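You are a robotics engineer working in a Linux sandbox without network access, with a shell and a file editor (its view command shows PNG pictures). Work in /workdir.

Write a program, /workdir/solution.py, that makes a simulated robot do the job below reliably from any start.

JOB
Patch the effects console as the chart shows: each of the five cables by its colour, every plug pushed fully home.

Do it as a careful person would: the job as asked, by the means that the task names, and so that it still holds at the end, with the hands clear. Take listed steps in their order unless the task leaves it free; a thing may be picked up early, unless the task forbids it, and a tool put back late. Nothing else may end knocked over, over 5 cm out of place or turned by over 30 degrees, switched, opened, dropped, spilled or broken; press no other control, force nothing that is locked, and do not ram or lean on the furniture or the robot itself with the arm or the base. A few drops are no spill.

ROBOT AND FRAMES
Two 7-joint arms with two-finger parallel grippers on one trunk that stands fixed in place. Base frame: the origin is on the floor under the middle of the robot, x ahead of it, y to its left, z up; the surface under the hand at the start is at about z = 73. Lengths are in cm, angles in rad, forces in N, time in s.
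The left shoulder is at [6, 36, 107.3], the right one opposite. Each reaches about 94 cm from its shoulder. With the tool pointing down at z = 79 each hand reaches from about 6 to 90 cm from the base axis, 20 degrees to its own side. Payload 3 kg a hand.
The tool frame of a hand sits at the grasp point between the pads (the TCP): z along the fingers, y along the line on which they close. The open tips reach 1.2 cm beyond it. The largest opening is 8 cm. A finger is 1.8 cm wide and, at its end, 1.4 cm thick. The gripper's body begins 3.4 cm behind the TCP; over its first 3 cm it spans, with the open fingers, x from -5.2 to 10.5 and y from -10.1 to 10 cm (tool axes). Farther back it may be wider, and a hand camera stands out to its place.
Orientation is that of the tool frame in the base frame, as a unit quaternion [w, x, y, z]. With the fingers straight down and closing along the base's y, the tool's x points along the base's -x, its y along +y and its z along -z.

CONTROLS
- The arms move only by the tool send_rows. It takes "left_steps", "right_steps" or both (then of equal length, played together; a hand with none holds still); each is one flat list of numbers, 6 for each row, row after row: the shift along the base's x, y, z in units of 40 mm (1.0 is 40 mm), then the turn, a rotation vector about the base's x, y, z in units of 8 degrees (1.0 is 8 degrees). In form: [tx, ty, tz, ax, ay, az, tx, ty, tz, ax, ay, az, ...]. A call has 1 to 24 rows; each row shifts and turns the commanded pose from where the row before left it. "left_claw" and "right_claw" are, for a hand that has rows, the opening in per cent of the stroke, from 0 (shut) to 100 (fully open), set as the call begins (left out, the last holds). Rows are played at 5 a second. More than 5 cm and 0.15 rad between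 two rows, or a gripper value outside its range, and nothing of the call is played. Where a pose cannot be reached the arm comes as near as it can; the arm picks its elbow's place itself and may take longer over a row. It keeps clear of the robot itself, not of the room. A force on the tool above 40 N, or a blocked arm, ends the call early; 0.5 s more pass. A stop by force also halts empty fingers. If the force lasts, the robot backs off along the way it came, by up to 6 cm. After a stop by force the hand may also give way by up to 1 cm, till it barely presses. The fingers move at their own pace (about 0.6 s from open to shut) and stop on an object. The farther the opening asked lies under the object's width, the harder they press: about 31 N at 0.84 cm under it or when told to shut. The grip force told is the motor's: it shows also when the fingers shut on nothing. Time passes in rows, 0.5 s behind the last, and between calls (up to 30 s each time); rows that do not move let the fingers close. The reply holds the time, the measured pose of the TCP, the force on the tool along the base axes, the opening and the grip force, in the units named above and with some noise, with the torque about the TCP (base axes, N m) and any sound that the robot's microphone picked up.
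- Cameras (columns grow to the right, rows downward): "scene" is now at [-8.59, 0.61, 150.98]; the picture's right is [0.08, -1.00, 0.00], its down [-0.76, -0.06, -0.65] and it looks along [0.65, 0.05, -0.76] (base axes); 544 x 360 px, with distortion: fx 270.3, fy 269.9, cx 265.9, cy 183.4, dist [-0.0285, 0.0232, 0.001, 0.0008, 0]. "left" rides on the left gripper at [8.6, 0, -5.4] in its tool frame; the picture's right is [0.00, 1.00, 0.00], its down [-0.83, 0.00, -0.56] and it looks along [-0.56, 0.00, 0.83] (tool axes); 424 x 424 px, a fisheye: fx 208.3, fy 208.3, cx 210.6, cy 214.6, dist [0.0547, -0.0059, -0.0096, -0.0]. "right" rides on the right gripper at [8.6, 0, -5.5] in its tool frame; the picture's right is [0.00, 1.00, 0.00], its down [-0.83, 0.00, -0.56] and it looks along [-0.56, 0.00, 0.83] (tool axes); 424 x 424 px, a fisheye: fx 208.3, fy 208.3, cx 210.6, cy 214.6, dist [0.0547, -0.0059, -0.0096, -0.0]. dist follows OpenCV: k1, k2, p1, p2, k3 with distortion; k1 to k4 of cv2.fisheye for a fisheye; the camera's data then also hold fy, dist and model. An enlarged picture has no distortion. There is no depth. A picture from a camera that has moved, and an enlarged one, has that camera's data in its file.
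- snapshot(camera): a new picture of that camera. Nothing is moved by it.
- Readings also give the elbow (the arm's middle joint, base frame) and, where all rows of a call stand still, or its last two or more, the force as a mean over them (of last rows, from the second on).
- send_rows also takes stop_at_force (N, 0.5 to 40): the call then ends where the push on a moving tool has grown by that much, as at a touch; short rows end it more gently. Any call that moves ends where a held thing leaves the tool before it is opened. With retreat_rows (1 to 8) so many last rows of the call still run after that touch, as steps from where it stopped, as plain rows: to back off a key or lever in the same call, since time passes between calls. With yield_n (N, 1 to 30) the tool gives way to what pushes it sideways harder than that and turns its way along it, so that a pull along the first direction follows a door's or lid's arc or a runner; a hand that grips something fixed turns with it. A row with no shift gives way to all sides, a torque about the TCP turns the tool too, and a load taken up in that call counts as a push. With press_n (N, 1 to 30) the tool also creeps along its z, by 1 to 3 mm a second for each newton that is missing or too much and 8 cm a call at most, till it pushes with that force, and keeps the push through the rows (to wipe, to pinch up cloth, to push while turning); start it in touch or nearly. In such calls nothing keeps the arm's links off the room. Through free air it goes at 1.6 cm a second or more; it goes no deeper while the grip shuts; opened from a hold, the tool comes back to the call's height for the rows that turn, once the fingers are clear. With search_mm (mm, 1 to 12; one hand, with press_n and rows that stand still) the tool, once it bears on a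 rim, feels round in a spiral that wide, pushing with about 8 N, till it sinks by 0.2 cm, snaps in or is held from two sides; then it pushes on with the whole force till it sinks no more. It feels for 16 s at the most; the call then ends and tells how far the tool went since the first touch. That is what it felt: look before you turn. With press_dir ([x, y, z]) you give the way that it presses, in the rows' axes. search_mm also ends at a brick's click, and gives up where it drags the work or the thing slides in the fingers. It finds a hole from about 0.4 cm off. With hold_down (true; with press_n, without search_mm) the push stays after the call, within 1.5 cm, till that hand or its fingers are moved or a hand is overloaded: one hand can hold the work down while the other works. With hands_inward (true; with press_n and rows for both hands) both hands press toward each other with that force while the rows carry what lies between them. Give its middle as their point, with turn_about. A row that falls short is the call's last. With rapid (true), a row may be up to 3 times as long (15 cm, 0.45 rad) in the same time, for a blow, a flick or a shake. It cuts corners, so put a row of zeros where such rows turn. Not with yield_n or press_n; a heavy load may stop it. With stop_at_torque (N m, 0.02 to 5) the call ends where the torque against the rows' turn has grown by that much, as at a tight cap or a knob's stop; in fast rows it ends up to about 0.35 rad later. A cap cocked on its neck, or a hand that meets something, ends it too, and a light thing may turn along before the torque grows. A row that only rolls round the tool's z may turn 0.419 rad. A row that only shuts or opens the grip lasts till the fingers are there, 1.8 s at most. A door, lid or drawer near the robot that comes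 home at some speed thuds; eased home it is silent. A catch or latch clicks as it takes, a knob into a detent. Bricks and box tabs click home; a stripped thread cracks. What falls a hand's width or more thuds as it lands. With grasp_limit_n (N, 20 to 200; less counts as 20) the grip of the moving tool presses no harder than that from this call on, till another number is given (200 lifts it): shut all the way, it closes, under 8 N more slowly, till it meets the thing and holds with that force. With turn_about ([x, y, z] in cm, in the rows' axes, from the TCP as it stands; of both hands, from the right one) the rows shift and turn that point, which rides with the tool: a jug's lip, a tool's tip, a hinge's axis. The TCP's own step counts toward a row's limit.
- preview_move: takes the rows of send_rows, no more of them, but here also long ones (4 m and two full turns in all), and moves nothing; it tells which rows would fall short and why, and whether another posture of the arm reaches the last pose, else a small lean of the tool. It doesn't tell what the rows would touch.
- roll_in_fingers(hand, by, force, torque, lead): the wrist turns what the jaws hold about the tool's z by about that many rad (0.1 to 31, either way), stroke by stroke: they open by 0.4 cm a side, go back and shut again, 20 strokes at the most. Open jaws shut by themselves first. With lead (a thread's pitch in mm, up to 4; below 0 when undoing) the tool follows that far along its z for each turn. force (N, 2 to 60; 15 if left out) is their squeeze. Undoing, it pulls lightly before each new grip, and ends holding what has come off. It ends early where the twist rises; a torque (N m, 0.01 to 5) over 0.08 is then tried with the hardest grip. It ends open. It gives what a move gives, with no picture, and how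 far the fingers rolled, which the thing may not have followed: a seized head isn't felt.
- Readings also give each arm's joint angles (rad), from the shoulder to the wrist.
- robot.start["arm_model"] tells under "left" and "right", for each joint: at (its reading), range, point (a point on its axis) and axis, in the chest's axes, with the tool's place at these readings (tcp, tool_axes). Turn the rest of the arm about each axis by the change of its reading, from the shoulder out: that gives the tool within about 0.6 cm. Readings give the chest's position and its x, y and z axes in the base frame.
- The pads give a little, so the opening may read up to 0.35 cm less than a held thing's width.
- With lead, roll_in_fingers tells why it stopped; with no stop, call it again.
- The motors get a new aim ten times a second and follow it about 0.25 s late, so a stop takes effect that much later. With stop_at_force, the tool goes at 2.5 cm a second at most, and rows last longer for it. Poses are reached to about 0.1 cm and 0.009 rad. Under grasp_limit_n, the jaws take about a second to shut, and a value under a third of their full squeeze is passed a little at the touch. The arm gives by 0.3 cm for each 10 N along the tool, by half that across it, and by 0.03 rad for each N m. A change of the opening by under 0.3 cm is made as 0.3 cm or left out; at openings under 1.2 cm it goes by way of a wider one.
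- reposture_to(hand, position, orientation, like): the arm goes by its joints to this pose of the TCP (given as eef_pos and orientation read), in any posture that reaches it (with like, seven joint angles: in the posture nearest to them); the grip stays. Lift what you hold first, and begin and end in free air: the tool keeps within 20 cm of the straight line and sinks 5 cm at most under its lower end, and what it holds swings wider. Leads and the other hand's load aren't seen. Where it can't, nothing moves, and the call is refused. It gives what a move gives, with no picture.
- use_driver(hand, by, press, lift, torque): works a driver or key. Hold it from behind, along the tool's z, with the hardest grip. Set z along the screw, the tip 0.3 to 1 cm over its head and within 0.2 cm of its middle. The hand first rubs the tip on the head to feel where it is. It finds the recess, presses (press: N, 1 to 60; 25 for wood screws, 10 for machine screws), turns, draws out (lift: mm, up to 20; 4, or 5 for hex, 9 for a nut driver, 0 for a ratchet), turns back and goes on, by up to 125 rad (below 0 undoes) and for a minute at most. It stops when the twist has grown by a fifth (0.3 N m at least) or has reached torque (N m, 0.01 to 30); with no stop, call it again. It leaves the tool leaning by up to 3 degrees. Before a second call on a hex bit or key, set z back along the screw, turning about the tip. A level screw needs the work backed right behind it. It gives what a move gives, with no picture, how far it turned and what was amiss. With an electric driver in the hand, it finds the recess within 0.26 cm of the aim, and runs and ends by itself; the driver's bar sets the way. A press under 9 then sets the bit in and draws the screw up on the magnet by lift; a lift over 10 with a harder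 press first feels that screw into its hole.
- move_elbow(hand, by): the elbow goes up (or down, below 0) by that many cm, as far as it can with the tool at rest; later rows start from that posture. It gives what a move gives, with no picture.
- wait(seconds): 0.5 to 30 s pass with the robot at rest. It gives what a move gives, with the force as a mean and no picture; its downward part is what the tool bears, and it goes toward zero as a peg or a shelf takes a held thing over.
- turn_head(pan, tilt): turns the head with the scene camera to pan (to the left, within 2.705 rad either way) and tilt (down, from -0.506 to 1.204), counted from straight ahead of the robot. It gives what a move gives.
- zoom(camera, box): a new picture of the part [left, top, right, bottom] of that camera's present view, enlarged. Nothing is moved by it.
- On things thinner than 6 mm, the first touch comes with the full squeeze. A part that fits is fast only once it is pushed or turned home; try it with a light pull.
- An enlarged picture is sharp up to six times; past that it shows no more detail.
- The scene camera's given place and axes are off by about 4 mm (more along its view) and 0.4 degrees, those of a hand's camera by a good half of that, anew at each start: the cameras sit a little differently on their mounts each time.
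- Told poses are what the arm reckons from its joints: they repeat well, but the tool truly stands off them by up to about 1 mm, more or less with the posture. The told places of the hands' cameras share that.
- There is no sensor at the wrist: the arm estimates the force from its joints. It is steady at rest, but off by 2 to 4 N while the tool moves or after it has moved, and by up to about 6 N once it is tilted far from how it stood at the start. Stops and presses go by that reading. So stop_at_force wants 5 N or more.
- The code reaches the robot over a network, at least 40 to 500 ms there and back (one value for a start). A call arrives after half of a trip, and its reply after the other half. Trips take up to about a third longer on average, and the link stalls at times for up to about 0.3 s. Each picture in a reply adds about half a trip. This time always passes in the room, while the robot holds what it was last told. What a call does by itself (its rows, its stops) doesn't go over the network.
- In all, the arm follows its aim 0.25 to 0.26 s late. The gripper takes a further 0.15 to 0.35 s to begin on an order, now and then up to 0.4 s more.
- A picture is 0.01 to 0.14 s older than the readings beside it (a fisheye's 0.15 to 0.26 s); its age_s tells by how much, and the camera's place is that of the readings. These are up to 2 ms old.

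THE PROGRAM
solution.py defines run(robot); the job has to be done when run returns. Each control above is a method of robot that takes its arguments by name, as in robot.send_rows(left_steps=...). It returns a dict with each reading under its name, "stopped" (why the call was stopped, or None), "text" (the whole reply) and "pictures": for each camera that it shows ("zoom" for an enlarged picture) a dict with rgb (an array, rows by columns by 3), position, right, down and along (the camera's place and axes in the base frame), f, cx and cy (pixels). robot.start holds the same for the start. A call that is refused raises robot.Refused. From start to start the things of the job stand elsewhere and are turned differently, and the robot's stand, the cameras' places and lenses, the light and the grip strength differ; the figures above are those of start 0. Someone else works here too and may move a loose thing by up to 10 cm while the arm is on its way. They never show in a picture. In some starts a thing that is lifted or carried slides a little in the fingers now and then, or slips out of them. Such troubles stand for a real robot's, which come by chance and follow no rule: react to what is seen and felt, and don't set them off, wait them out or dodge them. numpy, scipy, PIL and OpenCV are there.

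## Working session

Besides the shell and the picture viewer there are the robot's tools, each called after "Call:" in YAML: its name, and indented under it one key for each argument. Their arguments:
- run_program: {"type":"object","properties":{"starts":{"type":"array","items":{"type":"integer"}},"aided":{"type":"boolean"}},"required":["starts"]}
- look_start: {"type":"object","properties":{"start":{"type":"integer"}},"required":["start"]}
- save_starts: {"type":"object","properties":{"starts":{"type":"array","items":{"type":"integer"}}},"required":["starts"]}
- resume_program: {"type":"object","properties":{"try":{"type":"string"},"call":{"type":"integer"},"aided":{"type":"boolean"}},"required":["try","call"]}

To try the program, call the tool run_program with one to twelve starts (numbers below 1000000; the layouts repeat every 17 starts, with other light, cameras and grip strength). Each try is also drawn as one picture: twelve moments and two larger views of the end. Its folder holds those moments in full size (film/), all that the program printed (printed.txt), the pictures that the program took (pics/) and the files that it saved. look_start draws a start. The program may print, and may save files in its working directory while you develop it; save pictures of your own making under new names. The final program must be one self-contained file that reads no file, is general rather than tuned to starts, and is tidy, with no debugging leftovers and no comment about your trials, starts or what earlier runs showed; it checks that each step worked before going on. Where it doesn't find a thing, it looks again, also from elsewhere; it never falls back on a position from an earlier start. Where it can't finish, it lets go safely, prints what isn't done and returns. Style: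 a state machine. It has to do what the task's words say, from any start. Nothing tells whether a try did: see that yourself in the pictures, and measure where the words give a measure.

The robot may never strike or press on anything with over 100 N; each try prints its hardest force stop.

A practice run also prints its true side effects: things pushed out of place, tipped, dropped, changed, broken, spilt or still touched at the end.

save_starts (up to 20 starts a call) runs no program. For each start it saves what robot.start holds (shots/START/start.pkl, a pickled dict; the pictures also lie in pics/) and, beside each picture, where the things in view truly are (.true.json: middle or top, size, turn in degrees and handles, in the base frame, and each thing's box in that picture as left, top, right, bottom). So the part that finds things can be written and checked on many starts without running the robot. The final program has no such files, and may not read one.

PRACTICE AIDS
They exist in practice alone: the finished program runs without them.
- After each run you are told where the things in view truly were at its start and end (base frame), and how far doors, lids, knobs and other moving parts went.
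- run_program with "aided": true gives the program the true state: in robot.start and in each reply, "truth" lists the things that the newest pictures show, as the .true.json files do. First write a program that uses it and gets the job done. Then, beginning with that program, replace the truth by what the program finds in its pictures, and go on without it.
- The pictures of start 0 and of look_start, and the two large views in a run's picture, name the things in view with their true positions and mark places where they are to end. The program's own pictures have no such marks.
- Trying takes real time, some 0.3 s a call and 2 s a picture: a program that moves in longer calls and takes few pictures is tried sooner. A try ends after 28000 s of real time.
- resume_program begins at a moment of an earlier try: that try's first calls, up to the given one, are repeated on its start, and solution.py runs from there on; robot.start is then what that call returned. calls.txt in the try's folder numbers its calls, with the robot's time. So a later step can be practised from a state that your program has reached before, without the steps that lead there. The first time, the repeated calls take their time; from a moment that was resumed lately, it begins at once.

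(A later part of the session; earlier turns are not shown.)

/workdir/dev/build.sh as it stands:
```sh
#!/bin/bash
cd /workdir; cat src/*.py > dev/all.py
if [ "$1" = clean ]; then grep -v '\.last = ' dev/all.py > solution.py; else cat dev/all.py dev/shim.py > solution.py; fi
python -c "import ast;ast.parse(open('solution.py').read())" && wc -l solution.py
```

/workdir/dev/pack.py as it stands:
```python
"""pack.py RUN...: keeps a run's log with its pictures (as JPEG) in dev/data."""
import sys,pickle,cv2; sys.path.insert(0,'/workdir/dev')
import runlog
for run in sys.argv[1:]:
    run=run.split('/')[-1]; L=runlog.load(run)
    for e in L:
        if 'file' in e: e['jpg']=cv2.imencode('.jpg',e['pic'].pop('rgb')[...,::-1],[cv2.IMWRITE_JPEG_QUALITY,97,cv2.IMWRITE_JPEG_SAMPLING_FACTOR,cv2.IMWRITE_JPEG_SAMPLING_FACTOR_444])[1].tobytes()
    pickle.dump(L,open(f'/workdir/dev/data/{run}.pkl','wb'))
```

```bash
cd /workdir; cat src/g_job*
```

```text
# -------------------------------------------------------------------------- the state machine

MOST_PICKS = 60
MOST_MISHAPS = 25
MOST_PRESSES = 4
MOST_UNTANGLING = 14
BRACE_FORCE = 30.0
PUSH_FORCE = 23.0       # a little less than makes a plug slide in the fingers
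PRESS_FORCE = 28.0
# Offsets (right, up) of the aim, in turn. The first allows for the hand's sag as it pushes.
PROBES = [(0, 0.07), (0, 0.2), (0, -0.07), (0.12, 0.07), (-0.12, 0.07), (0, 0.33), (0, -0.2)]


class State(Enum):
    FIND_CONSOLE = auto()
    READ_CHART = auto()
    CALIBRATE = auto()
    SURVEY = auto()
    SEARCH = auto()
    CHOOSE = auto()
    HOVER = auto()
    GRASP = auto()
    CHECK_GRIP = auto()
    LEVEL = auto()
    LAY_DOWN = auto()
    CARRY = auto()
    BRACE = auto()
    ENTER = auto()
    BACK_OFF = auto()
    PUSH = auto()
    GET_BEHIND = auto()
    PRESS_HOME = auto()
    RELEASE = auto()
    UNHOOK = auto()
    RECOVER = auto()
    GIVE_UP = auto()
    DONE = auto()


class Patching:
    """Each state is the method of the same name; it returns the state that follows."""

    def __init__(self, robot):
        self.link = Link(robot)
        self.hands = [Hand(self.link, name) for name in SIDES]
        self.head, self.head_shift = None, 0.0
        self.console = self.looks = self.chart = self.table = None
        self.seats = {}             # socket: how far short of home its plug looks
        self.snapped = set()        # sockets whose plug was heard to snap home
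        self.presses = Counter()    # socket: how often its plug was pressed from behind
        self.failures = []          # places where taking hold went wrong
        self.doubted = []           # places where a hand's camera did not confirm a plug
        self.picks = self.mishaps = self.untangling = 0
        self.tries = Counter()      # state: how often it was entered for the present plug
        self.colour = self.task = self.hold = self.wood = None
        self.target = self.home = self.insertion = self.released_at = None

    def run(self):
        state = State.FIND_CONSOLE
        while state is not State.DONE:
            self.tries[state] += 1
            try:
                state = getattr(self, state.name.lower())()
            except (Hindered, self.link.robot.Refused) as trouble:
                print(f"{state.name}: {trouble}")
                self.mishaps += 1
                if state is State.GIVE_UP:
                    return
                state = State.RECOVER if self.mishaps < MOST_MISHAPS else State.GIVE_UP

    @property
    def hand(self):
        return self.hold.hand

    @property
    def helper(self):
        return next(hand for hand in self.hands if hand is not self.hand)

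    # Looking.

    def head_zoom(self, u_range, d_range, z_range):
        corners = self.console.point(*combinations(u_range, d_range, z_range))
        box = self.head.box_around(corners - self.head_shift)
        return self.link.zoom("scene", box, self.head_shift)

    def look_at_console(self):
        """A close picture of the console, or None. Updates its pose, for it may be moved."""
        for from_scratch in (False, True):
            guess = self.console
            if from_scratch or guess is None:
                self.head = self.link.snapshot("scene")
                guess = find_console(Camera(self.head.data, self.head_shift))
                if guess is None:
                    return None
            self.console = guess
            camera = self.head_zoom((-28, 28), (-8, 10), (TABLE, CONSOLE_TOP))
            console = fit_console(camera, guess, self.looks)
            if console is not None:
                self.console = console
                return camera
        return None

    def find_console(self):
        for hand in self.hands:
            hand.go_to_rest()
        for pan, tilt in ((None, None), (0.0, 0.75), (0.5, 0.75), (-0.5, 0.75)):
            if pan is not None:
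                self.link.call("turn_head", pan=pan, tilt=tilt)
                self.console = None
            camera = self.look_at_console()
            if camera is not None:
                self.looks = self.looks or remember_looks(camera, self.console)
                return State.READ_CHART if self.chart is None else State.SURVEY
        return State.GIVE_UP

    def read_chart(self):
        for half_width, top in ((28, 42), (22, 38), (40, 50)):
            camera = self.head_zoom((-half_width, half_width), (WALL_D,),
                                    (CONSOLE_TOP + 10, CONSOLE_TOP + top))
            self.chart = read_chart(camera, self.console)
            if self.chart is not None:
                return State.CALIBRATE
            self.link.call("turn_head", pan=self.link.readings["head pan, tilt"][0], tilt=0.7)
            self.console = None
            if self.look_at_console() is None:
                break
        return State.GIVE_UP

    def calibrate(self):
        """Shifts the head camera's place so that it sees the console where the hands do."""
        seen = []
        for hand in self.hands:
            pose = Pose(self.console.point(-8 * hand.side, 10, CONSOLE_TOP + 5),
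                        self.console.heading, TILTS[0])
            hand.move(pose.shifted(8 * UP), pose, opening=0)
            seen.append(fit_console(hand.snapshot(), self.console, self.looks))
            hand.go_to_rest()
        shifts = [at_height(console.origin - self.console.origin, 0) for console in seen if console]
        if shifts:
            self.head_shift = self.head_shift + np.mean(shifts, 0)
        return State.SURVEY

    def survey(self):
        for hand in self.hands:
            hand.go_to_rest()
        self.hold = None
        camera = self.look_at_console()
        if camera is None:
            self.mishaps += 1
            return State.FIND_CONSOLE if self.mishaps < MOST_MISHAPS else State.GIVE_UP
        for index in list(self.seats):
            gap = measure_seat(camera, self.console, index)
            if find_socket(camera, self.console, index, 0.3)[1] > (0.5 if gap is None else 0.6):
                del self.seats[index]
                self.snapped.discard(index)
            elif gap is not None:
                self.seats[index] = gap
        self.table = self.table_from([self.head_zoom(u_range, (-6, 33), (TABLE,))
                                      for u_range in ((-52, 2), (-2, 52))])
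        return State.SEARCH if self.table.missing() else State.CHOOSE

    def table_from(self, cameras):
        return Table(TopView(cameras, self.console, (-56, 56), (-12, 38)), self.chart, self.seats)

    def search(self):
        """Looks for missing plugs from above, with the hand cameras."""
        cameras = []
        for hand in self.hands:
            for u in (-40, -14):
                pose = Pose(self.console.point(u * hand.side, 7, TABLE + 22),
                            self.console.heading, TILTS[0])
                if hand.reaches(pose):
                    hand.move(pose)
                    cameras.append(hand.snapshot())
            hand.go_to_rest()
        table = self.table_from(cameras)
        if len(table.missing()) < len(self.table.missing()):
            self.table = table
        return State.CHOOSE

    # Deciding.

    def is_home(self, socket):
        """A plug is home when it has snapped in, or looks so after repeated pressing."""
        if socket in self.snapped:
            return self.seats[socket] < 0.5
        return self.presses[socket] >= MOST_PRESSES and self.seats[socket] < 0.1

    def choose(self):
        table = self.table
        short = [socket for socket in self.seats if not self.is_home(socket)]
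        if not short and not any(table.open_sockets.values()):
            print("All five cables are patched.")
            return State.DONE
        self.picks += 1
        self.tries.clear()
        if self.picks > MOST_PICKS:
            return State.GIVE_UP
        for socket in short:
            if self.presses[socket] < MOST_PRESSES:
                self.task = Task(None, socket)
                return State.GET_BEHIND
        if self.untangling < MOST_UNTANGLING:
            if self.take_on(table.view, table.tasks_to_untangle(), self.hands):
                self.untangling += 1
                return State.HOVER
        for self.colour in table.waiting_cables(self.colour):
            tasks = table.tasks_for(self.colour)
            tasks += [table.halfway(task) for task in tasks if task.socket is not None]
            if len(table.open_sockets[self.colour]) == 2:
                tasks = table.tasks_to_make_room(self.colour) + tasks
            if self.take_on(table.view, tasks, self.hands):
                return State.HOVER
        return State.GIVE_UP

    def take_on(self, view, tasks, hands):
        """Takes on the first task whose plug can be gripped, freely if possible."""
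        for crowding, task in itertools.product((0.4, np.inf), tasks):
            hold = self.table.plan_grasp(view, task, hands, self.failures, crowding)
            if hold is not None:
                self.task, self.hold = task, hold
                return True
        return False

    # Taking a plug.

    def hover(self):
        """Finds the plug anew from close above and plans the grasp on that picture."""
        hand, planned, plug = self.hand, self.hold.pose, self.task.plug
        band = plug.point(BAND_MIDDLE)
        middle = at_height((planned.position + band) / 2,
                           CONSOLE_TOP + 3.6 + 0.3 * apart(planned.position, band))
        poses = [replace(planned, position=middle + ahead * unit(planned.heading))
                 for ahead in span(-4, 4, 2)[::-1]]
        pose = next((pose for pose in poses
                     if hand.reaches(pose) and self.table.hand_is_clear(pose, 3)),
                    planned.at(middle[2]))
        hand.move(pose.shifted(6 * UP), pose, opening=self.hold.opening)
        u, d = self.console.local(middle)
        view = TopView([hand.snapshot()], self.console, (u - 16, u + 16), (d - 16, d + 16))
        self.wood = view.wood
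        near = [other for other in view.find_plugs(plug.colour, self.table.seated_bands())
                if apart(other.point(BAND_MIDDLE), band) < 2.5
                and abs(wrap(other.heading - plug.heading)) < 60 * DEGREE]
        if not near:
            # Where only the head camera makes the plug out, and does so again, that has to do.
            again = any(apart(band, place) < 0.7 for place in self.doubted)
            self.doubted.append(band)
            return State.GRASP if again else State.SURVEY
        found = min(near, key=lambda other: apart(other.centre, plug.centre) - 2 * other.score)
        tasks = [replace(self.task, plug=found)]
        if self.task.socket is not None:
            tasks.append(self.table.halfway(tasks[0]))
        if not self.take_on(view, tasks, [hand]):
            self.failures.append(planned.position)
            return State.SURVEY
        self.task = replace(self.task, plug=plug)
        return State.GRASP

    def grasp(self):
        hand, hold = self.hand, self.hold
        hand.move(hold.pose.at(hand.pose.position[2]), hold.pose.shifted(2.4 * UP), step=2.5,
                  opening=hold.opening)
        if hand.feel_toward(hold.pose, 8) < 0.3:
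            hand.set_opening(0)
            if (0.12 < hand.width < 0.75) if hold.on_cable else (1.05 < hand.width < 1.55):
                low = hold.pose.shifted(1.2 * UP - hold.draw_back * unit(hold.pose.heading))
                hand.move_warily(hold.pose.shifted(1.2 * UP), low, low.at(CARRY_Z))
                return State.LAY_DOWN if self.task.socket is None else State.CHECK_GRIP
        self.failures.append(hold.pose.position)
        return State.RELEASE

    def look_at_grip(self):
        """A picture of the fingers, and the plug in them if it is held fit for plugging in."""
        pose, camera = self.hand.pose, self.hand.zoom_on_grip()
        expected = pose.position + self.hold.behind * unit(pose.heading) - PLUG_BELOW * UP
        held = fit_held_plug(camera, expected, pose.heading, self.wood)
        fit = (held is not None and held.colour == self.task.plug.colour
               and -2 * DEGREE < pose.tilt - held.pitch < 24 * DEGREE
               and (abs(held.pitch) < 5 * DEGREE or self.tries[State.LEVEL] > 0))
        return camera, held if fit else None

    def check_grip(self):
        return State.CARRY if self.look_at_grip()[1] else State.LEVEL

    def set_down(self):
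        """Brings the held plug down on a free place of the table."""
        hand, here = self.hand, self.hand.pose
        u, d = self.console.local(here.position)
        pose = self.table.plan_laying(self.task.plug, self.hold, self.task.spot or (u, max(d, 12)))
        hand.move_warily(*self.way_out(), pose.at(CARRY_Z), pose.shifted(3 * UP))
        hand.feel_toward(pose, 12)

    def way_out(self):
        """Poses that take what the hand holds far enough from the console to be turned."""
        pose = self.hand.pose
        tip_d = self.console.local(pose.position)[1] - self.hold.behind - PLUG_TIP
        back = pose.shifted(-max(2.5 - tip_d, 0) * self.console.inward)
        return [back, back.at(CARRY_Z)]

    def level(self):
        """A plug that has swung round in the fingers is set straight against the table."""
        self.unbrace()
        if self.tries[State.LEVEL] > 2:
            self.failures.append(self.hold.pose.position)
            return State.LAY_DOWN
        tilt = min(TILTS)
        if self.hand.reaches(self.table.home_pose(self.task.socket, self.hold.behind, tilt)):
            pose = replace(self.hold.pose, tilt=tilt).at(TABLE + fingertip_drop(tilt))
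            self.hold = replace(self.hold, pose=pose)
        self.set_down()
        self.hand.move_warily(self.hand.pose.at(CARRY_Z))
        return State.CHECK_GRIP

    def lay_down(self):
        self.unbrace()
        self.set_down()
        return State.RELEASE

    # Putting it into its socket.

    def measure_console(self):
        """Measures the console with the hand's own camera, from higher up if need be."""
        for _ in range(2):
            camera = self.hand.snapshot()
            self.target = fit_console(camera, self.console, self.looks)
            if self.target is not None:
                return camera
            self.hand.move_warily(self.hand.pose.shifted(3 * UP))
        raise Hindered("the console is not where it was")

    def carry(self):
        home = self.table.home_pose(self.task.socket, self.hold.behind, self.hold.pose.tilt)
        self.hand.move_warily(*self.way_out(),
                              home.shifted(3 * UP - (PIN_LENGTH + 4) * self.console.inward))
        self.measure_console()
        return State.BRACE if self.aim() else State.LEVEL

    def aim(self, close=False):
        """Works out the hand's pose with the plug level and home; tells if it is held well."""
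        camera, held = self.look_at_grip()
        if held is None:
            return False
        pose, hole = self.hand.pose, self.target.socket(self.task.socket)
        if close:
            seen, score = find_socket(camera, self.target, self.task.socket, 0.5)
            hole = seen if score > 0.25 else hole
        tip = pose.frame.inv().apply(held.point(PLUG_TIP) - pose.position)
        level = Pose(hole + PIN_LENGTH * self.target.inward, self.target.heading,
                     pose.tilt - held.pitch)
        self.home = level.shifted(-level.frame.apply(tip))
        return True

    def brace(self):
        """The other hand holds the console down, for a plug takes enough force to shove it."""
        helper, inward = self.helper, self.console.inward
        for pose in self.table.plan_braces(helper, self.task.socket):
            near = pose.shifted(1.2 * UP - 3 * inward)
            helper.move(near.shifted(12 * UP - 4 * inward), near.shifted(1.5 * UP), opening=0)
            helper.move(near, step=1.0)
            if (helper.feel_toward(pose.shifted(0.7 * UP), 8) < 0.3
                    and helper.feel_toward(pose.shifted(0.15 * UP), 8) < 0.3):
                if any(helper.bear_down(BRACE_FORCE, inward) for _ in range(2)):
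                    break
            helper.move(near, step=1.0)
        return State.PRESS_HOME if self.task.plug is None else State.ENTER

    def unbrace(self):
        helper = self.helper
        if helper.pose.position[2] < CONSOLE_TOP + 4:
            helper.send([np.r_[0.4 * UP, 0, 0, 0]] * 5)
        helper.go_to_rest()

    def enter(self):
        hand, inward = self.hand, self.target.inward
        if self.tries[State.ENTER] > len(PROBES):
            self.failures.append(self.hold.pose.position)
            return State.LAY_DOWN
        hand.move(self.home.shifted(-(PIN_LENGTH + 1.5) * inward), step=1.0,
                  stop_at_force=SNAG_FORCE)
        if not self.aim(close=True):
            return State.LEVEL
        right, up = PROBES[self.tries[State.ENTER] - 1]
        start = self.home.shifted(right * self.target.right + up * UP - (PIN_LENGTH + 0.5) * inward)
        hand.move(start, step=0.3)
        hand.nudge(0.6 * (start.position - hand.pose.position))
        self.insertion = Insertion(hand, self.helper, self.target, self.home, line=start.position)
        self.insertion.advance(ON_THE_RIM - 0.2, PUSH_FORCE)
        return State.BACK_OFF if self.insertion.outside else State.PUSH

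    def back_off(self):
        self.insertion.ease_off()
        self.insertion.withdraw()
        return State.LAY_DOWN if self.insertion.unbraced else State.ENTER

    def push(self):
        insertion, socket, gripped = self.insertion, self.task.socket, self.task.plug is not None
        insertion.advance(-0.8, PUSH_FORCE if gripped else PRESS_FORCE)
        insertion.ease_off()
        self.seats[socket] = max(insertion.short, 0.0)
        if insertion.snapped:
            self.snapped.add(socket)
        elif gripped:
            # The plug may have slid in the fingers. It is let go only if it will stay in.
            if insertion.disturbed or not self.aim():
                return State.BACK_OFF
            self.seats[socket] = (self.home.position - self.hand.pose.position) @ self.target.inward
            if self.seats[socket] > 1.4:
                return State.BACK_OFF
        return State.RELEASE

    def get_behind(self):
        """Sets the fingers behind a plug that is not home, where they cannot slip along it."""
        socket = self.task.socket
        self.presses[socket] += 1
        self.snapped.discard(socket)
        hands = sorted(self.hands, key=lambda hand: hand.side * (SOCKET_U[socket] + 4))
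        poses = [self.table.home_pose(socket, GRIP_BEHIND + 1, tilt) for tilt in TILTS]
        self.hold = next((Grasp(hand, pose, 2.3, GRIP_BEHIND + 1)
                          for pose in poses for hand in hands if hand.reaches(pose)), None)
        if self.hold is None:
            return State.CHOOSE
        hand, pose = self.hand, self.hold.pose
        above = pose.shifted(5 * UP - 2 * self.console.inward)
        hand.move(above.shifted(8 * UP), above, opening=self.hold.opening)
        gap = measure_seat(self.measure_console(), self.target, socket)
        gap, inward = self.seats[socket] if gap is None else gap, self.target.inward
        pose = pose.shifted(self.target.socket(socket) - self.console.socket(socket) - 0.2 * UP)
        place = pose.shifted(-gap * inward)
        hand.move(place.shifted(4 * UP), place.shifted(2.4 * UP), step=1.5)
        if hand.feel_toward(place, 8) > 0.4:
            return State.RELEASE
        hand.set_opening(0)
        if hand.width < 1.0:
            del self.seats[socket]
            return State.RELEASE
        hand.set_opening(2.0)
        self.home = pose.shifted((PLUG_REAR + self.hold.behind - 0.7) * inward)
        hand.move(self.home.shifted(-(gap + 0.8) * inward), step=0.8)
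        hand.set_opening(0.6)
        return State.BRACE

    def press_home(self):
        self.hand.nudge(np.zeros(3))
        self.insertion = Insertion(self.hand, self.helper, self.target, self.home)
        return State.PUSH

    def release(self):
        """Lets go and lifts the hand so high that a cable caught on it would be felt."""
        hand = self.hand
        hand.set_opening(max(min(hand.width + 1.15, 2.6), self.hold.opening - 0.6))
        self.released_at = hand.pose
        if not self.rises_freely():
            return State.UNHOOK
        self.unbrace()
        return State.SURVEY

    def rises_freely(self):
        pose = self.hand.pose
        high = pose.drawn_back(4).at(SOCKET_Z + 19)
        try:
            self.hand.move_warily(pose.shifted(2 * UP))
            self.hand.move_warily(pose.shifted(3.5 * UP), high, opening=max(self.hand.width, 3.6))
        except Hindered as trouble:
            return isinstance(trouble, OutOfReach)
        return True

    # When things go wrong.

    def unhook(self):
        """Goes back down to slacken a cable that has caught on a finger, and twists free."""
        hand, attempt = self.hand, self.tries[State.UNHOOK]
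        if attempt > 6:
            return State.GIVE_UP
        self.unbrace()
        low = self.released_at.drawn_back(3).shifted(2.5 * UP)
        hand.move(low, step=1.5, stop_at_force=20)
        side = (-1) ** attempt
        turned = replace(low, heading=low.heading + side * 20 * DEGREE * ((attempt + 1) // 2))
        hand.move(turned.shifted(2 * side * self.console.right + 2 * UP), step=1.5,
                  opening=6, stop_at_force=20)
        return State.SURVEY if self.rises_freely() else State.UNHOOK

    def recover(self):
        if self.hold is None:
            return State.FIND_CONSOLE if self.chart is None else State.SURVEY
        hand = self.hand
        self.failures.append(self.hold.pose.position)
        holding = 0.12 < hand.width < 1.6 and hand.reading("finger_force") > 10
        if holding and self.task.plug is not None and self.tries[State.RECOVER] < 4:
            if self.tries[State.LAY_DOWN] == 0:
                return State.LAY_DOWN
            back = self.hold.pose.shifted(0.1 * UP)
            if self.tries[State.RECOVER] < 3:
                hand.move(hand.pose.at(CARRY_Z), back.at(CARRY_Z), back.shifted(3 * UP), step=2.0,
                          stop_at_force=1.5 * SNAG_FORCE)
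            hand.feel_toward(hand.pose.at(back.position[2]), 8)
        return State.RELEASE if hand.pose.position[2] < CONSOLE_TOP + 8 else State.SURVEY

    def give_up(self):
        if self.chart is None:
            print("Not done: the console or its chart was not found, so nothing is patched.")
        for colour, sockets in (self.chart or {}).items():
            for socket in sockets:
                if socket not in self.seats or not self.is_home(socket):
                    print(f"Not done: the {colour} plug is not home in socket {socket + 1}.")
        if self.hold is not None:
            self.unbrace()
            if self.release() is State.UNHOOK:
                return State.DONE
        for hand in self.hands:
            hand.go_to_rest()
        return State.DONE


def run(robot):
    Patching(robot).run()
```

```bash
cd /workdir; bash dev/build.sh; cat dev/shim.py; ls runs | tail -20; df -h . | tail -1
```

```text
1866 solution.py


# ======================= development logging only =======================
import pickle as _pk, traceback as _tb
_LOG=[]; _N=[0]; _OUT=open('notes.txt','w')
def _say(*a): print(*a,file=_OUT,flush=True)
_call=Link.call
def _logged(self,control,**a):
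    r=_call(self,control,**a); _N[0]+=1
    if r.get('truth') is not None and r.get('pictures'): self.truth=r['truth']
    for k,p in (r.get('pictures') or {}).items():
        _LOG.append(dict(n=_N[0],state=_ST[0],cam=a.get('camera'),kind=k,pic={x:y for x,y in p.items() if x!='rgb'},truth=r.get('truth'),st={x:y for x,y in self.readings.items() if x not in('pictures','truth','text','arm_model')}))
    if r.get('stopped'): _say('      stop',_N[0],r['stopped'][:110],r['left_contact_force'],r['right_contact_force'])
    if r.get('heard'): _say('      heard',_N[0],r['heard'])
    return r
Link.call=_logged
_ST=['']
def _f(x): return np.round(np.asarray(x,float),2).tolist()
_nudge=Hand.nudge; _TR=[]; _J=[None]
def _n(self,shift):
    try: _nudge(self,shift)
    finally:
      j=_J[0]
      if self is not j.hand: _TR.append(f"<{self.pose.position[2]:.2f}|{self.force[0]:.0f},{self.force[2]:.0f}>")
Hand.nudge=_n
_play=Insertion.play
def _p(self,rows):
    _play(self,rows); ax=np.array([self.inward,self.right,UP]); e=ax@(self.hand.pose.position-self.home.position); f=ax@self.force
    _TR.append(f"[{e[0]:.2f},{e[1]:.2f},{e[2]:.2f}|{-f[0]:.0f},{f[1]:.0f},{f[2]:.0f}]"+'*'*(len(rows)>1))
Insertion.play=_p
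_fh=fit_held_plug
def fit_held_plug(camera,centre,heading,wood):
    p=_fh(camera,centre,heading,wood); j=_J[0]
    s='None' if p is None else f"{p.colour} {_f(np.array([unit(heading),unit(heading+np.pi/2),UP])@(p.centre-centre))} pitch {p.pitch/DEGREE:.1f} yaw {(p.heading-heading)/DEGREE:.1f}"
    if _ST[0]!='enter':
        if p is None or abs(p.pitch)>4*DEGREE or p.colour!=j.task.plug.colour: _say('      held',_N[0],s)
        return p
    q,sc=find_socket(camera,j.target,j.task.socket,.5)
    _say('      held',_N[0],s,'| hex',_f([(q-j.target.socket(j.task.socket))@j.target.right,(q-j.target.socket(j.task.socket))[2],sc]))
    return p
_ms=measure_seat; _CAM=[None]
def measure_seat(camera,console,index):
    g=_ms(camera,console,index); _CAM[0]=camera
    if g is None: _say('      noseat',_N[0],index,_f(measure_seat.last),_f(find_socket(camera,console,index,0.3)[1]))
    return g
def _wrap(name):
    fn=getattr(Patching,name)
    def g(self):
        _ST[0]=name; _J[0]=self; n0=_N[0]; _TR.clear(); info=''; r=None; u0=self.untangling
        try:
            r=fn(self); return r
        finally:
            t=self.table
            if name in('survey','search') and t is not None:
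                info=f"con {_f(self.console.origin[:2])} {self.console.heading/DEGREE:.1f} seats "+' '.join(f"{k}:{v:.2f}" for k,v in sorted(self.seats.items()))+' | '+' '.join(f"{c[0]}({t.u(p):.0f},{t.d(p):.0f},{wrap(p.heading-t.console.heading)/DEGREE:.0f},{p.score:.2f})" for c,P in t.plugs.items() for p in P)
                _LOG.append(dict(n=_N[0],state='table',console=(self.console.origin,self.console.heading),shift=self.head_shift,seats=dict(self.seats),chart=self.chart,failures=list(self.failures),colour=self.colour))
            if name in('choose','hover') and r in(State.HOVER,State.GRASP):
                h=self.hold; info=f"{self.task.plug.colour} u{t.u(self.task.plug):.0f} -> {self.task.socket if self.task.socket is not None else _f(self.task.spot)} {h.hand.name} at {_f(self.console.local(h.pose.position))} head {wrap(h.pose.heading-self.console.heading)/DEGREE:.0f} tilt {h.pose.tilt/DEGREE:.0f} open {h.opening:.1f} behind {h.behind:.1f}"+(' DRAW' if h.draw_back else '')
            if name=='survey' and self.seats and t is not None:
                info+=' HEX '+' '.join(f"{k}{'*' if k in self.seats else ''}:{find_socket(_CAM[0],self.console,k,0.3)[1]:.2f}" for k in range(12)) if len(self.seats) in (5,10) else ''
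            if name=='choose' and self.untangling>u0: info='UNTANGLE '+info
            if name=='grasp': info=f"width {self.hand.width}"
            if name=='calibrate': info=f"shift {_f(self.head_shift)}"
            if name=='read_chart': info=str(self.chart)
            if name=='carry' and self.target is not None: info=f"target {_f([*self.console.local(self.target.origin),self.target.origin[2]-77,(self.target.heading-self.console.heading)/DEGREE])} {fit_console.last[:2]}"
            if name in('brace','push','press_home'): info=f"helper {_f(self.console.local(self.helper.pose.position))} {self.helper.reading('contact_force')}"
            _say(f"{n0+1}-{_N[0]} t{self.link.readings['time_s']:.0f} {name} -> {r.name if r else 'EXC'} {info}",*_TR)
    setattr(Patching,name,g)
for _s in State:
    if _s is not State.DONE: _wrap(_s.name.lower())
def run(robot):
    j=Patching(robot)
    try: j.run()
    except Exception: _say(_tb.format_exc()); print(_tb.format_exc()[-600:])
    finally:
        _pk.dump(_LOG,open('log.pkl','wb')); print('picks',j.picks,'mishaps',j.mishaps,'failures',len(j.failures),'snapped',len(j.snapped),'t',j.link.readings['time_s'])
034_start8
035_start10
035_start14
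035_start16
035_start2
035_start3
035_start8
036_start102
036_start103
036_start106
036_start107
036_start108
036_start109
036_start111
036_start113
036_start114
036_start115
036_start117
037_start108
038_start115
/dev/vda        252G  3.0G   79G   4% /
```

Call:
run_program:
  starts: [108,107,113,114,115,1,5,15]
  aided: true

```text
start 108: the program ran to its end; ended at 1287 s after 692 calls; force stops 1, the hardest at 40 N; side effects: none; picture: runs/039_start108/film.png
truly, at the start (base frame, cm): red patch cable middle [49.8, -1.7, 73.3]; red patch plug middle [60.8, 4.7, 73.7], turned -74.0 degrees; red patch plug middle [62.5, -1.1, 73.7], turned -74.0 degrees; white patch cable middle [46.7, 14.1, 73.3]; white patch plug middle [58.6, 18.6, 73.7], turned -83.0 degrees; white patch plug middle [59.3, 12.6, 73.7], turned -83.0 degrees; green patch cable middle [47.5, -29.7, 73.3]; green patch plug middle [57.3, -21.5, 73.7], turned -64.0 degrees; green patch plug middle [59.9, -26.9, 73.7], turned -64.0 degrees; purple patch cable middle [47.4, -13.2, 73.3]; purple patch plug middle [59.9, -10.6, 73.7], turned -92.0 degrees; purple patch plug middle [59.7, -16.6, 73.7], turned -92.0 degrees; orange patch cable middle [62.2, -34.4, 73.3]; orange patch plug middle [73.7, -39.9, 73.7], turned -129.0 degrees; orange patch plug middle [69.9, -44.6, 73.7], turned -129.0 degrees; effects console middle [78.4, -5.8, 76.7], turned -96.0 degrees
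truly, at the end (base frame, cm): red patch cable middle [61.4, 12.0, 75.5]; red patch plug middle [74.0, 16.8, 77.0], turned -96.0 degrees; red patch plug middle [72.9, 4.9, 77.0], turned -96.0 degrees; white patch cable middle [60.9, 8.0, 75.7]; white patch plug middle [73.6, 12.8, 77.0], turned -96.0 degrees; white patch plug middle [72.5, 0.9, 77.0], turned -96.0 degrees; green patch cable middle [59.4, -7.8, 75.5]; green patch plug middle [72.0, -3.1, 77.0], turned -96.0 degrees; green patch plug middle [70.8, -15.0, 77.0], turned -96.0 degrees; purple patch cable middle [59.1, -11.8, 75.3]; purple patch plug middle [71.7, -7.1, 77.0], turned -96.0 degrees; purple patch plug middle [70.5, -19.0, 77.0], turned -96.0 degrees; orange patch cable middle [58.6, -15.8, 75.7]; orange patch plug middle [71.3, -11.1, 77.0], turned -96.0 degrees; orange patch plug middle [70.0, -23.0, 77.0], turned -96.0 degrees
All five cables are patched.
picks 16 mishaps 0 failures 0 snapped 10 t 1285.8

start 107: the program ran to its end; ended at 1278 s after 698 calls; force stops 1, the hardest at 69 N; side effects: none; picture: runs/039_start107/film.png
truly, at the start (base frame, cm): red patch cable middle [56.2, 21.1, 73.3]; red patch plug middle [68.9, 20.1, 73.7], turned -108.0 degrees; red patch plug middle [67.1, 14.4, 73.7], turned -108.0 degrees; white patch cable middle [67.9, 38.5, 73.3]; white patch plug middle [80.6, 39.3, 73.7], turned -100.0 degrees; white patch plug middle [79.5, 33.4, 73.7], turned -100.0 degrees; green patch cable middle [55.8, -12.6, 73.3]; green patch plug middle [66.7, -6.0, 73.7], turned -73.0 degrees; green patch plug middle [68.5, -11.8, 73.7], turned -73.0 degrees; purple patch cable middle [54.7, 5.5, 73.3]; purple patch plug middle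 [67.0, 8.9, 73.7], turned -88.0 degrees; purple patch plug middle [67.1, 2.9, 73.7], turned -88.0 degrees; orange patch cable middle [63.3, -25.8, 73.3]; orange patch plug middle [76.0, -24.6, 73.7], turned -99.0 degrees; orange patch plug middle [75.1, -30.6, 73.7], turned -99.0 degrees; effects console middle [80.8, 4.1, 76.7], turned -92.0 degrees
truly, at the end (base frame, cm): red patch cable middle [64.3, 17.5, 75.5]; red patch plug middle [75.5, 25.0, 77.0], turned -82.0 degrees; red patch plug middle [77.0, 13.1, 77.0], turned -83.0 degrees; white patch cable middle [64.8, 13.5, 75.7]; white patch plug middle [76.1, 21.0, 77.0], turned -82.0 degrees; white patch plug middle [77.6, 9.1, 77.0], turned -83.0 degrees; green patch cable middle [66.9, -2.4, 75.6]; green patch plug middle [78.2, 5.1, 77.0], turned -82.0 degrees; green patch plug middle [79.6, -6.8, 77.0], turned -83.0 degrees; purple patch cable middle [67.4, -6.4, 75.4]; purple patch plug middle [78.6, 1.2, 77.0], turned -82.0 degrees; purple patch plug middle [80.2, -10.7, 77.0], turned -83.0 degrees; orange patch cable middle [67.8, -10.3, 75.8]; orange patch plug middle [79.1, -2.8, 77.0], turned -82.0 degrees; orange patch plug middle [80.7, -14.7, 77.0], turned -83.0 degrees
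All five cables are patched.
picks 14 mishaps 0 failures 0 snapped 10 t 1276.6

start 113: the program ran to its end; ended at 1150 s after 660 calls; force stops 0; side effects: none; picture: runs/039_start113/film.png
truly, at the start (base frame, cm): red patch cable middle [41.0, 12.9, 73.3]; red patch plug middle [53.7, 13.7, 73.7], turned -100.0 degrees; red patch plug middle [52.7, 7.8, 73.7], turned -100.0 degrees; white patch cable middle [54.6, 37.6, 73.3]; white patch plug middle [66.9, 34.4, 73.7], turned -118.0 degrees; white patch plug middle [64.1, 29.1, 73.7], turned -118.0 degrees; green patch cable middle [41.6, -15.1, 73.3]; green patch plug middle [54.0, -11.9, 73.7], turned -89.0 degrees; green patch plug middle [54.0, -17.9, 73.7], turned -89.0 degrees; purple patch cable middle [42.0, 0.2, 73.3]; purple patch plug middle [54.4, 3.1, 73.7], turned -90.0 degrees; purple patch plug middle [54.3, -2.9, 73.7], turned -90.0 degrees; orange patch cable middle [58.6, -38.2, 73.3]; orange patch plug middle [69.0, -30.8, 73.7], turned -68.0 degrees; orange patch plug middle [71.2, -36.4, 73.7], turned -68.0 degrees; effects console middle [76.4, 2.3, 76.7], turned -89.0 degrees
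truly, at the end (base frame, cm): red patch cable middle [57.4, 17.9, 75.5]; red patch plug middle [69.4, 24.2, 77.0], turned -88.0 degrees; red patch plug middle [69.7, 12.2, 77.0], turned -89.0 degrees; white patch cable middle [57.4, 13.9, 75.6]; white patch plug middle [69.5, 20.2, 77.0], turned -88.0 degrees; white patch plug middle [69.7, 8.2, 77.0], turned -89.0 degrees; green patch cable middle [57.8, -2.0, 75.6]; green patch plug middle [69.9, 4.2, 77.0], turned -88.0 degrees; green patch plug middle [70.0, -7.8, 77.0], turned -89.0 degrees; purple patch cable middle [57.9, -6.2, 75.4]; purple patch plug middle [69.8, 0.1, 77.0], turned -88.0 degrees; purple patch plug middle [70.2, -11.8, 77.0], turned -89.0 degrees; orange patch cable middle [57.9, -10.0, 75.7]; orange patch plug middle [70.0, -3.8, 77.0], turned -88.0 degrees; orange patch plug middle [70.2, -15.8, 77.0], turned -89.0 degrees
All five cables are patched.
picks 14 mishaps 0 failures 0 snapped 10 t 1149.8

start 114: the program ran to its end; ended at 1353 s after 682 calls; force stops 0; side effects: none; picture: runs/039_start114/film.png
truly, at the start (base frame, cm): red patch cable middle [40.7, 20.6, 73.3]; red patch plug middle [52.8, 24.6, 73.7], turned -85.0 degrees; red patch plug middle [53.3, 18.6, 73.7], turned -85.0 degrees; white patch cable middle [43.1, 39.1, 73.3]; white patch plug middle [55.8, 37.7, 73.7], turned -110.0 degrees; white patch plug middle [53.7, 32.1, 73.7], turned -110.0 degrees; green patch cable middle [43.6, -7.6, 73.3]; green patch plug middle [54.5, -1.0, 73.7], turned -72.0 degrees; green patch plug middle [56.3, -6.7, 73.7], turned -72.0 degrees; purple patch cable middle [46.0, 12.7, 73.3]; purple patch plug middle [58.9, 11.4, 73.7], turned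 -120.0 degrees; purple patch plug middle [56.0, 6.2, 73.7], turned -119.0 degrees; orange patch cable middle [46.8, -22.5, 73.3]; orange patch plug middle [58.4, -17.1, 73.7], turned -79.0 degrees; orange patch plug middle [59.5, -23.0, 73.7], turned -79.0 degrees; effects console middle [72.1, 14.0, 76.7], turned -88.0 degrees
truly, at the end (base frame, cm): red patch cable middle [53.0, 29.3, 75.5]; red patch plug middle [64.8, 35.7, 77.0], turned -88.0 degrees; red patch plug middle [65.3, 23.8, 77.0], turned -88.0 degrees; white patch cable middle [53.0, 25.4, 75.7]; white patch plug middle [65.0, 31.7, 77.0], turned -88.0 degrees; white patch plug middle [65.3, 19.8, 77.0], turned -88.0 degrees; green patch cable middle [53.5, 9.4, 75.7]; green patch plug middle [65.5, 15.7, 77.0], turned -88.0 degrees; green patch plug middle [65.9, 3.8, 77.0], turned -88.0 degrees; purple patch cable middle [54.0, 3.8, 75.5]; purple patch plug middle [65.6, 11.7, 77.0], turned -88.0 degrees; purple patch plug middle [66.1, -0.2, 77.0], turned -88.0 degrees; orange patch cable middle [53.8, 1.5, 75.8]; orange patch plug middle [65.8, 7.8, 77.0], turned -88.0 degrees; orange patch plug middle [66.1, -4.2, 77.0], turned -88.0 degrees
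All five cables are patched.
picks 16 mishaps 0 failures 0 snapped 10 t 1351.8

start 115: the program ran to its end; ended at 1583 s after 782 calls; force stops 1, the hardest at 60 N; side effects: none; picture: runs/039_start115/film.png
truly, at the start (base frame, cm): red patch cable middle [50.3, 20.8, 73.6]; red patch plug middle [63.1, 18.9, 73.7], turned -113.0 degrees; red patch plug middle [60.5, 13.4, 73.7], turned -110.0 degrees; white patch cable middle [51.4, 25.4, 73.3]; white patch plug middle [62.5, 31.6, 73.7], turned -75.0 degrees; white patch plug middle [64.1, 25.8, 73.7], turned -75.0 degrees; green patch cable middle [50.4, -15.2, 73.3]; green patch plug middle [60.1, -7.1, 73.7], turned -65.0 degrees; green patch plug middle [62.9, -12.4, 73.7], turned -64.0 degrees; purple patch cable middle [51.2, -3.3, 73.3]; purple patch plug middle [59.4, 6.4, 73.7], turned -54.0 degrees; purple patch plug middle [63.0, 1.6, 73.7], turned -54.0 degrees; orange patch cable middle [51.8, -18.2, 73.7]; orange patch plug middle [65.4, -19.1, 73.7], turned -104.0 degrees; orange patch plug middle [61.7, -24.8, 73.7], turned -105.0 degrees; effects console middle [76.8, 3.9, 76.7], turned -92.0 degrees
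truly, at the end (base frame, cm): red patch cable middle [61.4, 19.8, 75.4]; red patch plug middle [73.2, 26.4, 77.0], turned -87.0 degrees; red patch plug middle [73.7, 14.4, 77.0], turned -87.0 degrees; white patch cable middle [61.5, 15.7, 75.7]; white patch plug middle [73.3, 22.4, 77.0], turned -87.0 degrees; white patch plug middle [74.0, 10.4, 77.0], turned -87.0 degrees; green patch cable middle [62.4, -0.1, 75.7]; green patch plug middle [74.2, 6.4, 77.0], turned -87.0 degrees; green patch plug middle [74.8, -5.6, 77.0], turned -87.0 degrees; purple patch cable middle [62.7, -4.3, 75.3]; purple patch plug middle [74.3, 2.4, 77.0], turned -87.0 degrees; purple patch plug middle [75.1, -9.6, 77.0], turned -87.0 degrees; orange patch cable middle [62.8, -8.2, 75.7]; orange patch plug middle [74.6, -1.6, 77.0], turned -87.0 degrees; orange patch plug middle [75.3, -13.6, 77.0], turned -87.0 degrees
All five cables are patched.
picks 17 mishaps 0 failures 0 snapped 10 t 1580.7

start 1: the program ran to its end; ended at 1156 s after 639 calls; force stops 0; side effects: none; picture: runs/039_start1/film.png
truly, at the start (base frame, cm): red patch cable middle [44.8, 27.4, 73.3]; red patch plug middle [57.5, 28.0, 73.7], turned -101.0 degrees; red patch plug middle [56.3, 22.1, 73.7], turned -101.0 degrees; white patch cable middle [46.8, 40.6, 73.3]; white patch plug middle [59.5, 41.7, 73.7], turned -98.0 degrees; white patch plug middle [58.6, 35.8, 73.7], turned -98.0 degrees; green patch cable middle [46.2, -1.9, 73.6]; green patch plug middle [58.4, 1.4, 73.7], turned -89.0 degrees; green patch plug middle [58.7, -4.5, 73.7], turned -87.0 degrees; purple patch cable middle [46.7, 5.5, 73.3]; purple patch plug middle [55.6, 14.6, 73.7], turned -58.0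 degrees; purple patch plug middle [58.7, 9.6, 73.7], turned -58.0 degrees; orange patch cable middle [59.4, -26.6, 73.3]; orange patch plug middle [71.1, -21.5, 73.7], turned -80.0 degrees; orange patch plug middle [72.1, -27.5, 73.7], turned -80.0 degrees; effects console middle [71.3, 8.3, 76.7], turned -88.0 degrees
truly, at the end (base frame, cm): red patch cable middle [52.2, 23.6, 75.4]; red patch plug middle [64.0, 30.1, 77.0], turned -88.0 degrees; red patch plug middle [64.5, 18.1, 77.0], turned -88.0 degrees; white patch cable middle [52.2, 19.6, 75.7]; white patch plug middle [64.1, 26.1, 77.0], turned -88.0 degrees; white patch plug middle [64.5, 14.1, 77.0], turned -88.0 degrees; green patch cable middle [52.8, 3.7, 75.5]; green patch plug middle [64.7, 10.1, 77.0], turned -88.0 degrees; green patch plug middle [65.0, -1.9, 77.0], turned -88.0 degrees; purple patch cable middle [53.0, -0.3, 75.3]; purple patch plug middle [64.9, 6.1, 77.0], turned -88.0 degrees; purple patch plug middle [65.2, -5.9, 77.0], turned -88.0 degrees; orange patch cable middle [53.0, -4.3, 75.7]; orange patch plug middle [64.9, 2.1, 77.0], turned -88.0 degrees; orange patch plug middle [65.3, -9.9, 77.0], turned -88.0 degrees
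All five cables are patched.
picks 13 mishaps 0 failures 0 snapped 10 t 1154.7

start 5: the program ran to its end; ended at 1452 s after 792 calls; force stops 1, the hardest at 54 N; side effects: none; picture: runs/039_start5/film.png
truly, at the start (base frame, cm): red patch cable middle [56.2, 21.1, 73.3]; red patch plug middle [68.9, 20.1, 73.7], turned -108.0 degrees; red patch plug middle [67.1, 14.4, 73.7], turned -108.0 degrees; white patch cable middle [67.9, 38.5, 73.3]; white patch plug middle [80.6, 39.3, 73.7], turned -100.0 degrees; white patch plug middle [79.5, 33.4, 73.7], turned -100.0 degrees; green patch cable middle [55.8, -12.6, 73.3]; green patch plug middle [66.7, -6.0, 73.7], turned -73.0 degrees; green patch plug middle [68.5, -11.8, 73.7], turned -73.0 degrees; purple patch cable middle [54.7, 5.5, 73.3]; purple patch plug middle [67.0, 8.9, 73.7], turned -88.0 degrees; purple patch plug middle [67.1, 2.9, 73.7], turned -88.0 degrees; orange patch cable middle [63.3, -25.8, 73.3]; orange patch plug middle [76.0, -24.6, 73.7], turned -99.0 degrees; orange patch plug middle [75.1, -30.6, 73.7], turned -99.0 degrees; effects console middle [80.8, 4.1, 76.7], turned -92.0 degrees
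truly, at the end (base frame, cm): red patch cable middle [65.0, 18.7, 75.4]; red patch plug middle [76.5, 25.8, 77.0], turned -84.0 degrees; red patch plug middle [77.6, 13.9, 77.0], turned -85.0 degrees; white patch cable middle [65.4, 14.7, 75.7]; white patch plug middle [76.9, 21.8, 77.0], turned -84.0 degrees; white patch plug middle [78.1, 9.9, 77.0], turned -85.0 degrees; green patch cable middle [67.0, -1.1, 75.6]; green patch plug middle [78.5, 5.9, 77.0], turned -84.0 degrees; green patch plug middle [79.6, -6.0, 77.0], turned -85.0 degrees; purple patch cable middle [67.4, -5.3, 75.4]; purple patch plug middle [78.8, 1.9, 77.0], turned -84.0 degrees; purple patch plug middle [80.0, -10.0, 77.0], turned -85.0 degrees; orange patch cable middle [67.7, -9.1, 75.7]; orange patch plug middle [79.3, -2.0, 77.0], turned -84.0 degrees; orange patch plug middle [80.3, -14.0, 77.0], turned -85.0 degrees
All five cables are patched.
picks 16 mishaps 0 failures 0 snapped 10 t 1450.6

start 15: the program ran to its end; ended at 1253 s after 652 calls; force stops 0; side effects: none; picture: runs/039_start15/film.png
truly, at the start (base frame, cm): red patch cable middle [55.1, 24.0, 73.3]; red patch plug middle [67.8, 22.7, 73.7], turned -109.0 degrees; red patch plug middle [65.8, 17.1, 73.7], turned -109.0 degrees; white patch cable middle [57.4, 39.7, 73.3]; white patch plug middle [70.2, 38.9, 73.7], turned -107.0 degrees; white patch plug middle [68.4, 33.1, 73.7], turned -107.0 degrees; green patch cable middle [55.6, 1.9, 73.3]; green patch plug middle [68.4, 2.3, 73.7], turned -101.0 degrees; green patch plug middle [67.1, -3.6, 73.7], turned -102.0 degrees; purple patch cable middle [56.7, 9.8, 73.5]; purple patch plug middle [68.8, 12.6, 73.7], turned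 -91.0 degrees; purple patch plug middle [69.2, 8.4, 73.7], turned -83.0 degrees; orange patch cable middle [63.8, -29.1, 73.3]; orange patch plug middle [73.9, -21.3, 73.7], turned -66.0 degrees; orange patch plug middle [76.3, -26.8, 73.7], turned -66.0 degrees; effects console middle [82.9, 11.9, 76.7], turned -88.0 degrees
truly, at the end (base frame, cm): red patch cable middle [63.7, 27.3, 75.4]; red patch plug middle [75.6, 33.7, 77.0], turned -88.0 degrees; red patch plug middle [76.0, 21.7, 77.0], turned -88.0 degrees; white patch cable middle [63.8, 23.1, 75.6]; white patch plug middle [75.6, 29.6, 77.0], turned -87.0 degrees; white patch plug middle [76.2, 17.7, 77.0], turned -88.0 degrees; green patch cable middle [64.5, 7.2, 75.5]; green patch plug middle [76.3, 13.7, 77.0], turned -88.0 degrees; green patch plug middle [76.9, 1.7, 77.0], turned -88.0 degrees; purple patch cable middle [64.6, 3.2, 75.3]; purple patch plug middle [76.5, 9.7, 77.0], turned -88.0 degrees; purple patch plug middle [77.0, -2.3, 77.0], turned -88.0 degrees; orange patch cable middle [64.7, -0.8, 75.8]; orange patch plug middle [76.6, 5.7, 77.0], turned -87.0 degrees; orange patch plug middle [77.1, -6.3, 77.0], turned -88.0 degrees
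All five cables are patched.
picks 14 mishaps 0 failures 0 snapped 10 t 1251.7
```

```bash
cd /workdir; python dev/pack.py runs/039_* >/dev/null; cat dev/jumps.py; python dev/jumps.py 039; for r in 039_start107 039_start115 039_start5 039_start108; do echo == $r; grep -n "stop " runs/$r/notes.txt | cut -c1-260; done
```

```text
import sys,pickle,glob,numpy as np
for f in sorted(glob.glob('/workdir/dev/data/*.pkl')):
    if len(sys.argv)>1 and not any(a in f for a in sys.argv[1:]): continue
    L=pickle.load(open(f,'rb')); T=[e for e in L if e['state']=='table']; out=[]
    for a,b in zip(T,T[1:]):
        d=np.linalg.norm(a['console'][0]-b['console'][0]); h=np.degrees(b['console'][1]-a['console'][1])
        if d>0.35 or abs(h)>1: out.append(f"{a['n']}-{b['n']}:{d:.1f}cm,{h:.0f}deg")
    d=np.linalg.norm(T[0]['console'][0]-T[-1]['console'][0])
    print(f.split('/')[-1][:-4],f"{d:.1f}",*out,end=' | ')
039_start1 0.0 | 039_start107 4.2 271-338:4.2cm,10deg | 039_start108 0.1 | 039_start113 0.1 | 039_start114 0.0 | 039_start115 4.1 287-368:4.1cm,6deg | 039_start15 0.1 | 039_start5 4.4 234-308:4.4cm,8deg | == 039_start107
70:      stop 290 stopped in row 3 (right hand): the force on the tool passed its limit at 69 N (the readings are from after the [-0.1, 0.1, 0.4] [2.9, 0.7, -0.8]
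== 039_start115
82:      stop 311 stopped in row 2 (right hand): the force on the tool passed its limit at 60 N (the readings are from after the [0.5, -1.2, -1.6] [0.9, 1.4, -0.4]
== 039_start5
58:      stop 256 stopped in row 1 (right hand): the force on the tool passed its limit at 54 N (the readings are from after the [0.5, 0.2, -0.3] [-0.9, -0.8, -0.8]
== 039_start108
58:      stop 215 stopped in row 3 (left hand): the force on the tool passed its limit at 40 N (the readings are from after the  [0.6, 0.7, -0.3] [-1.7, -1.2, -0.2]
```

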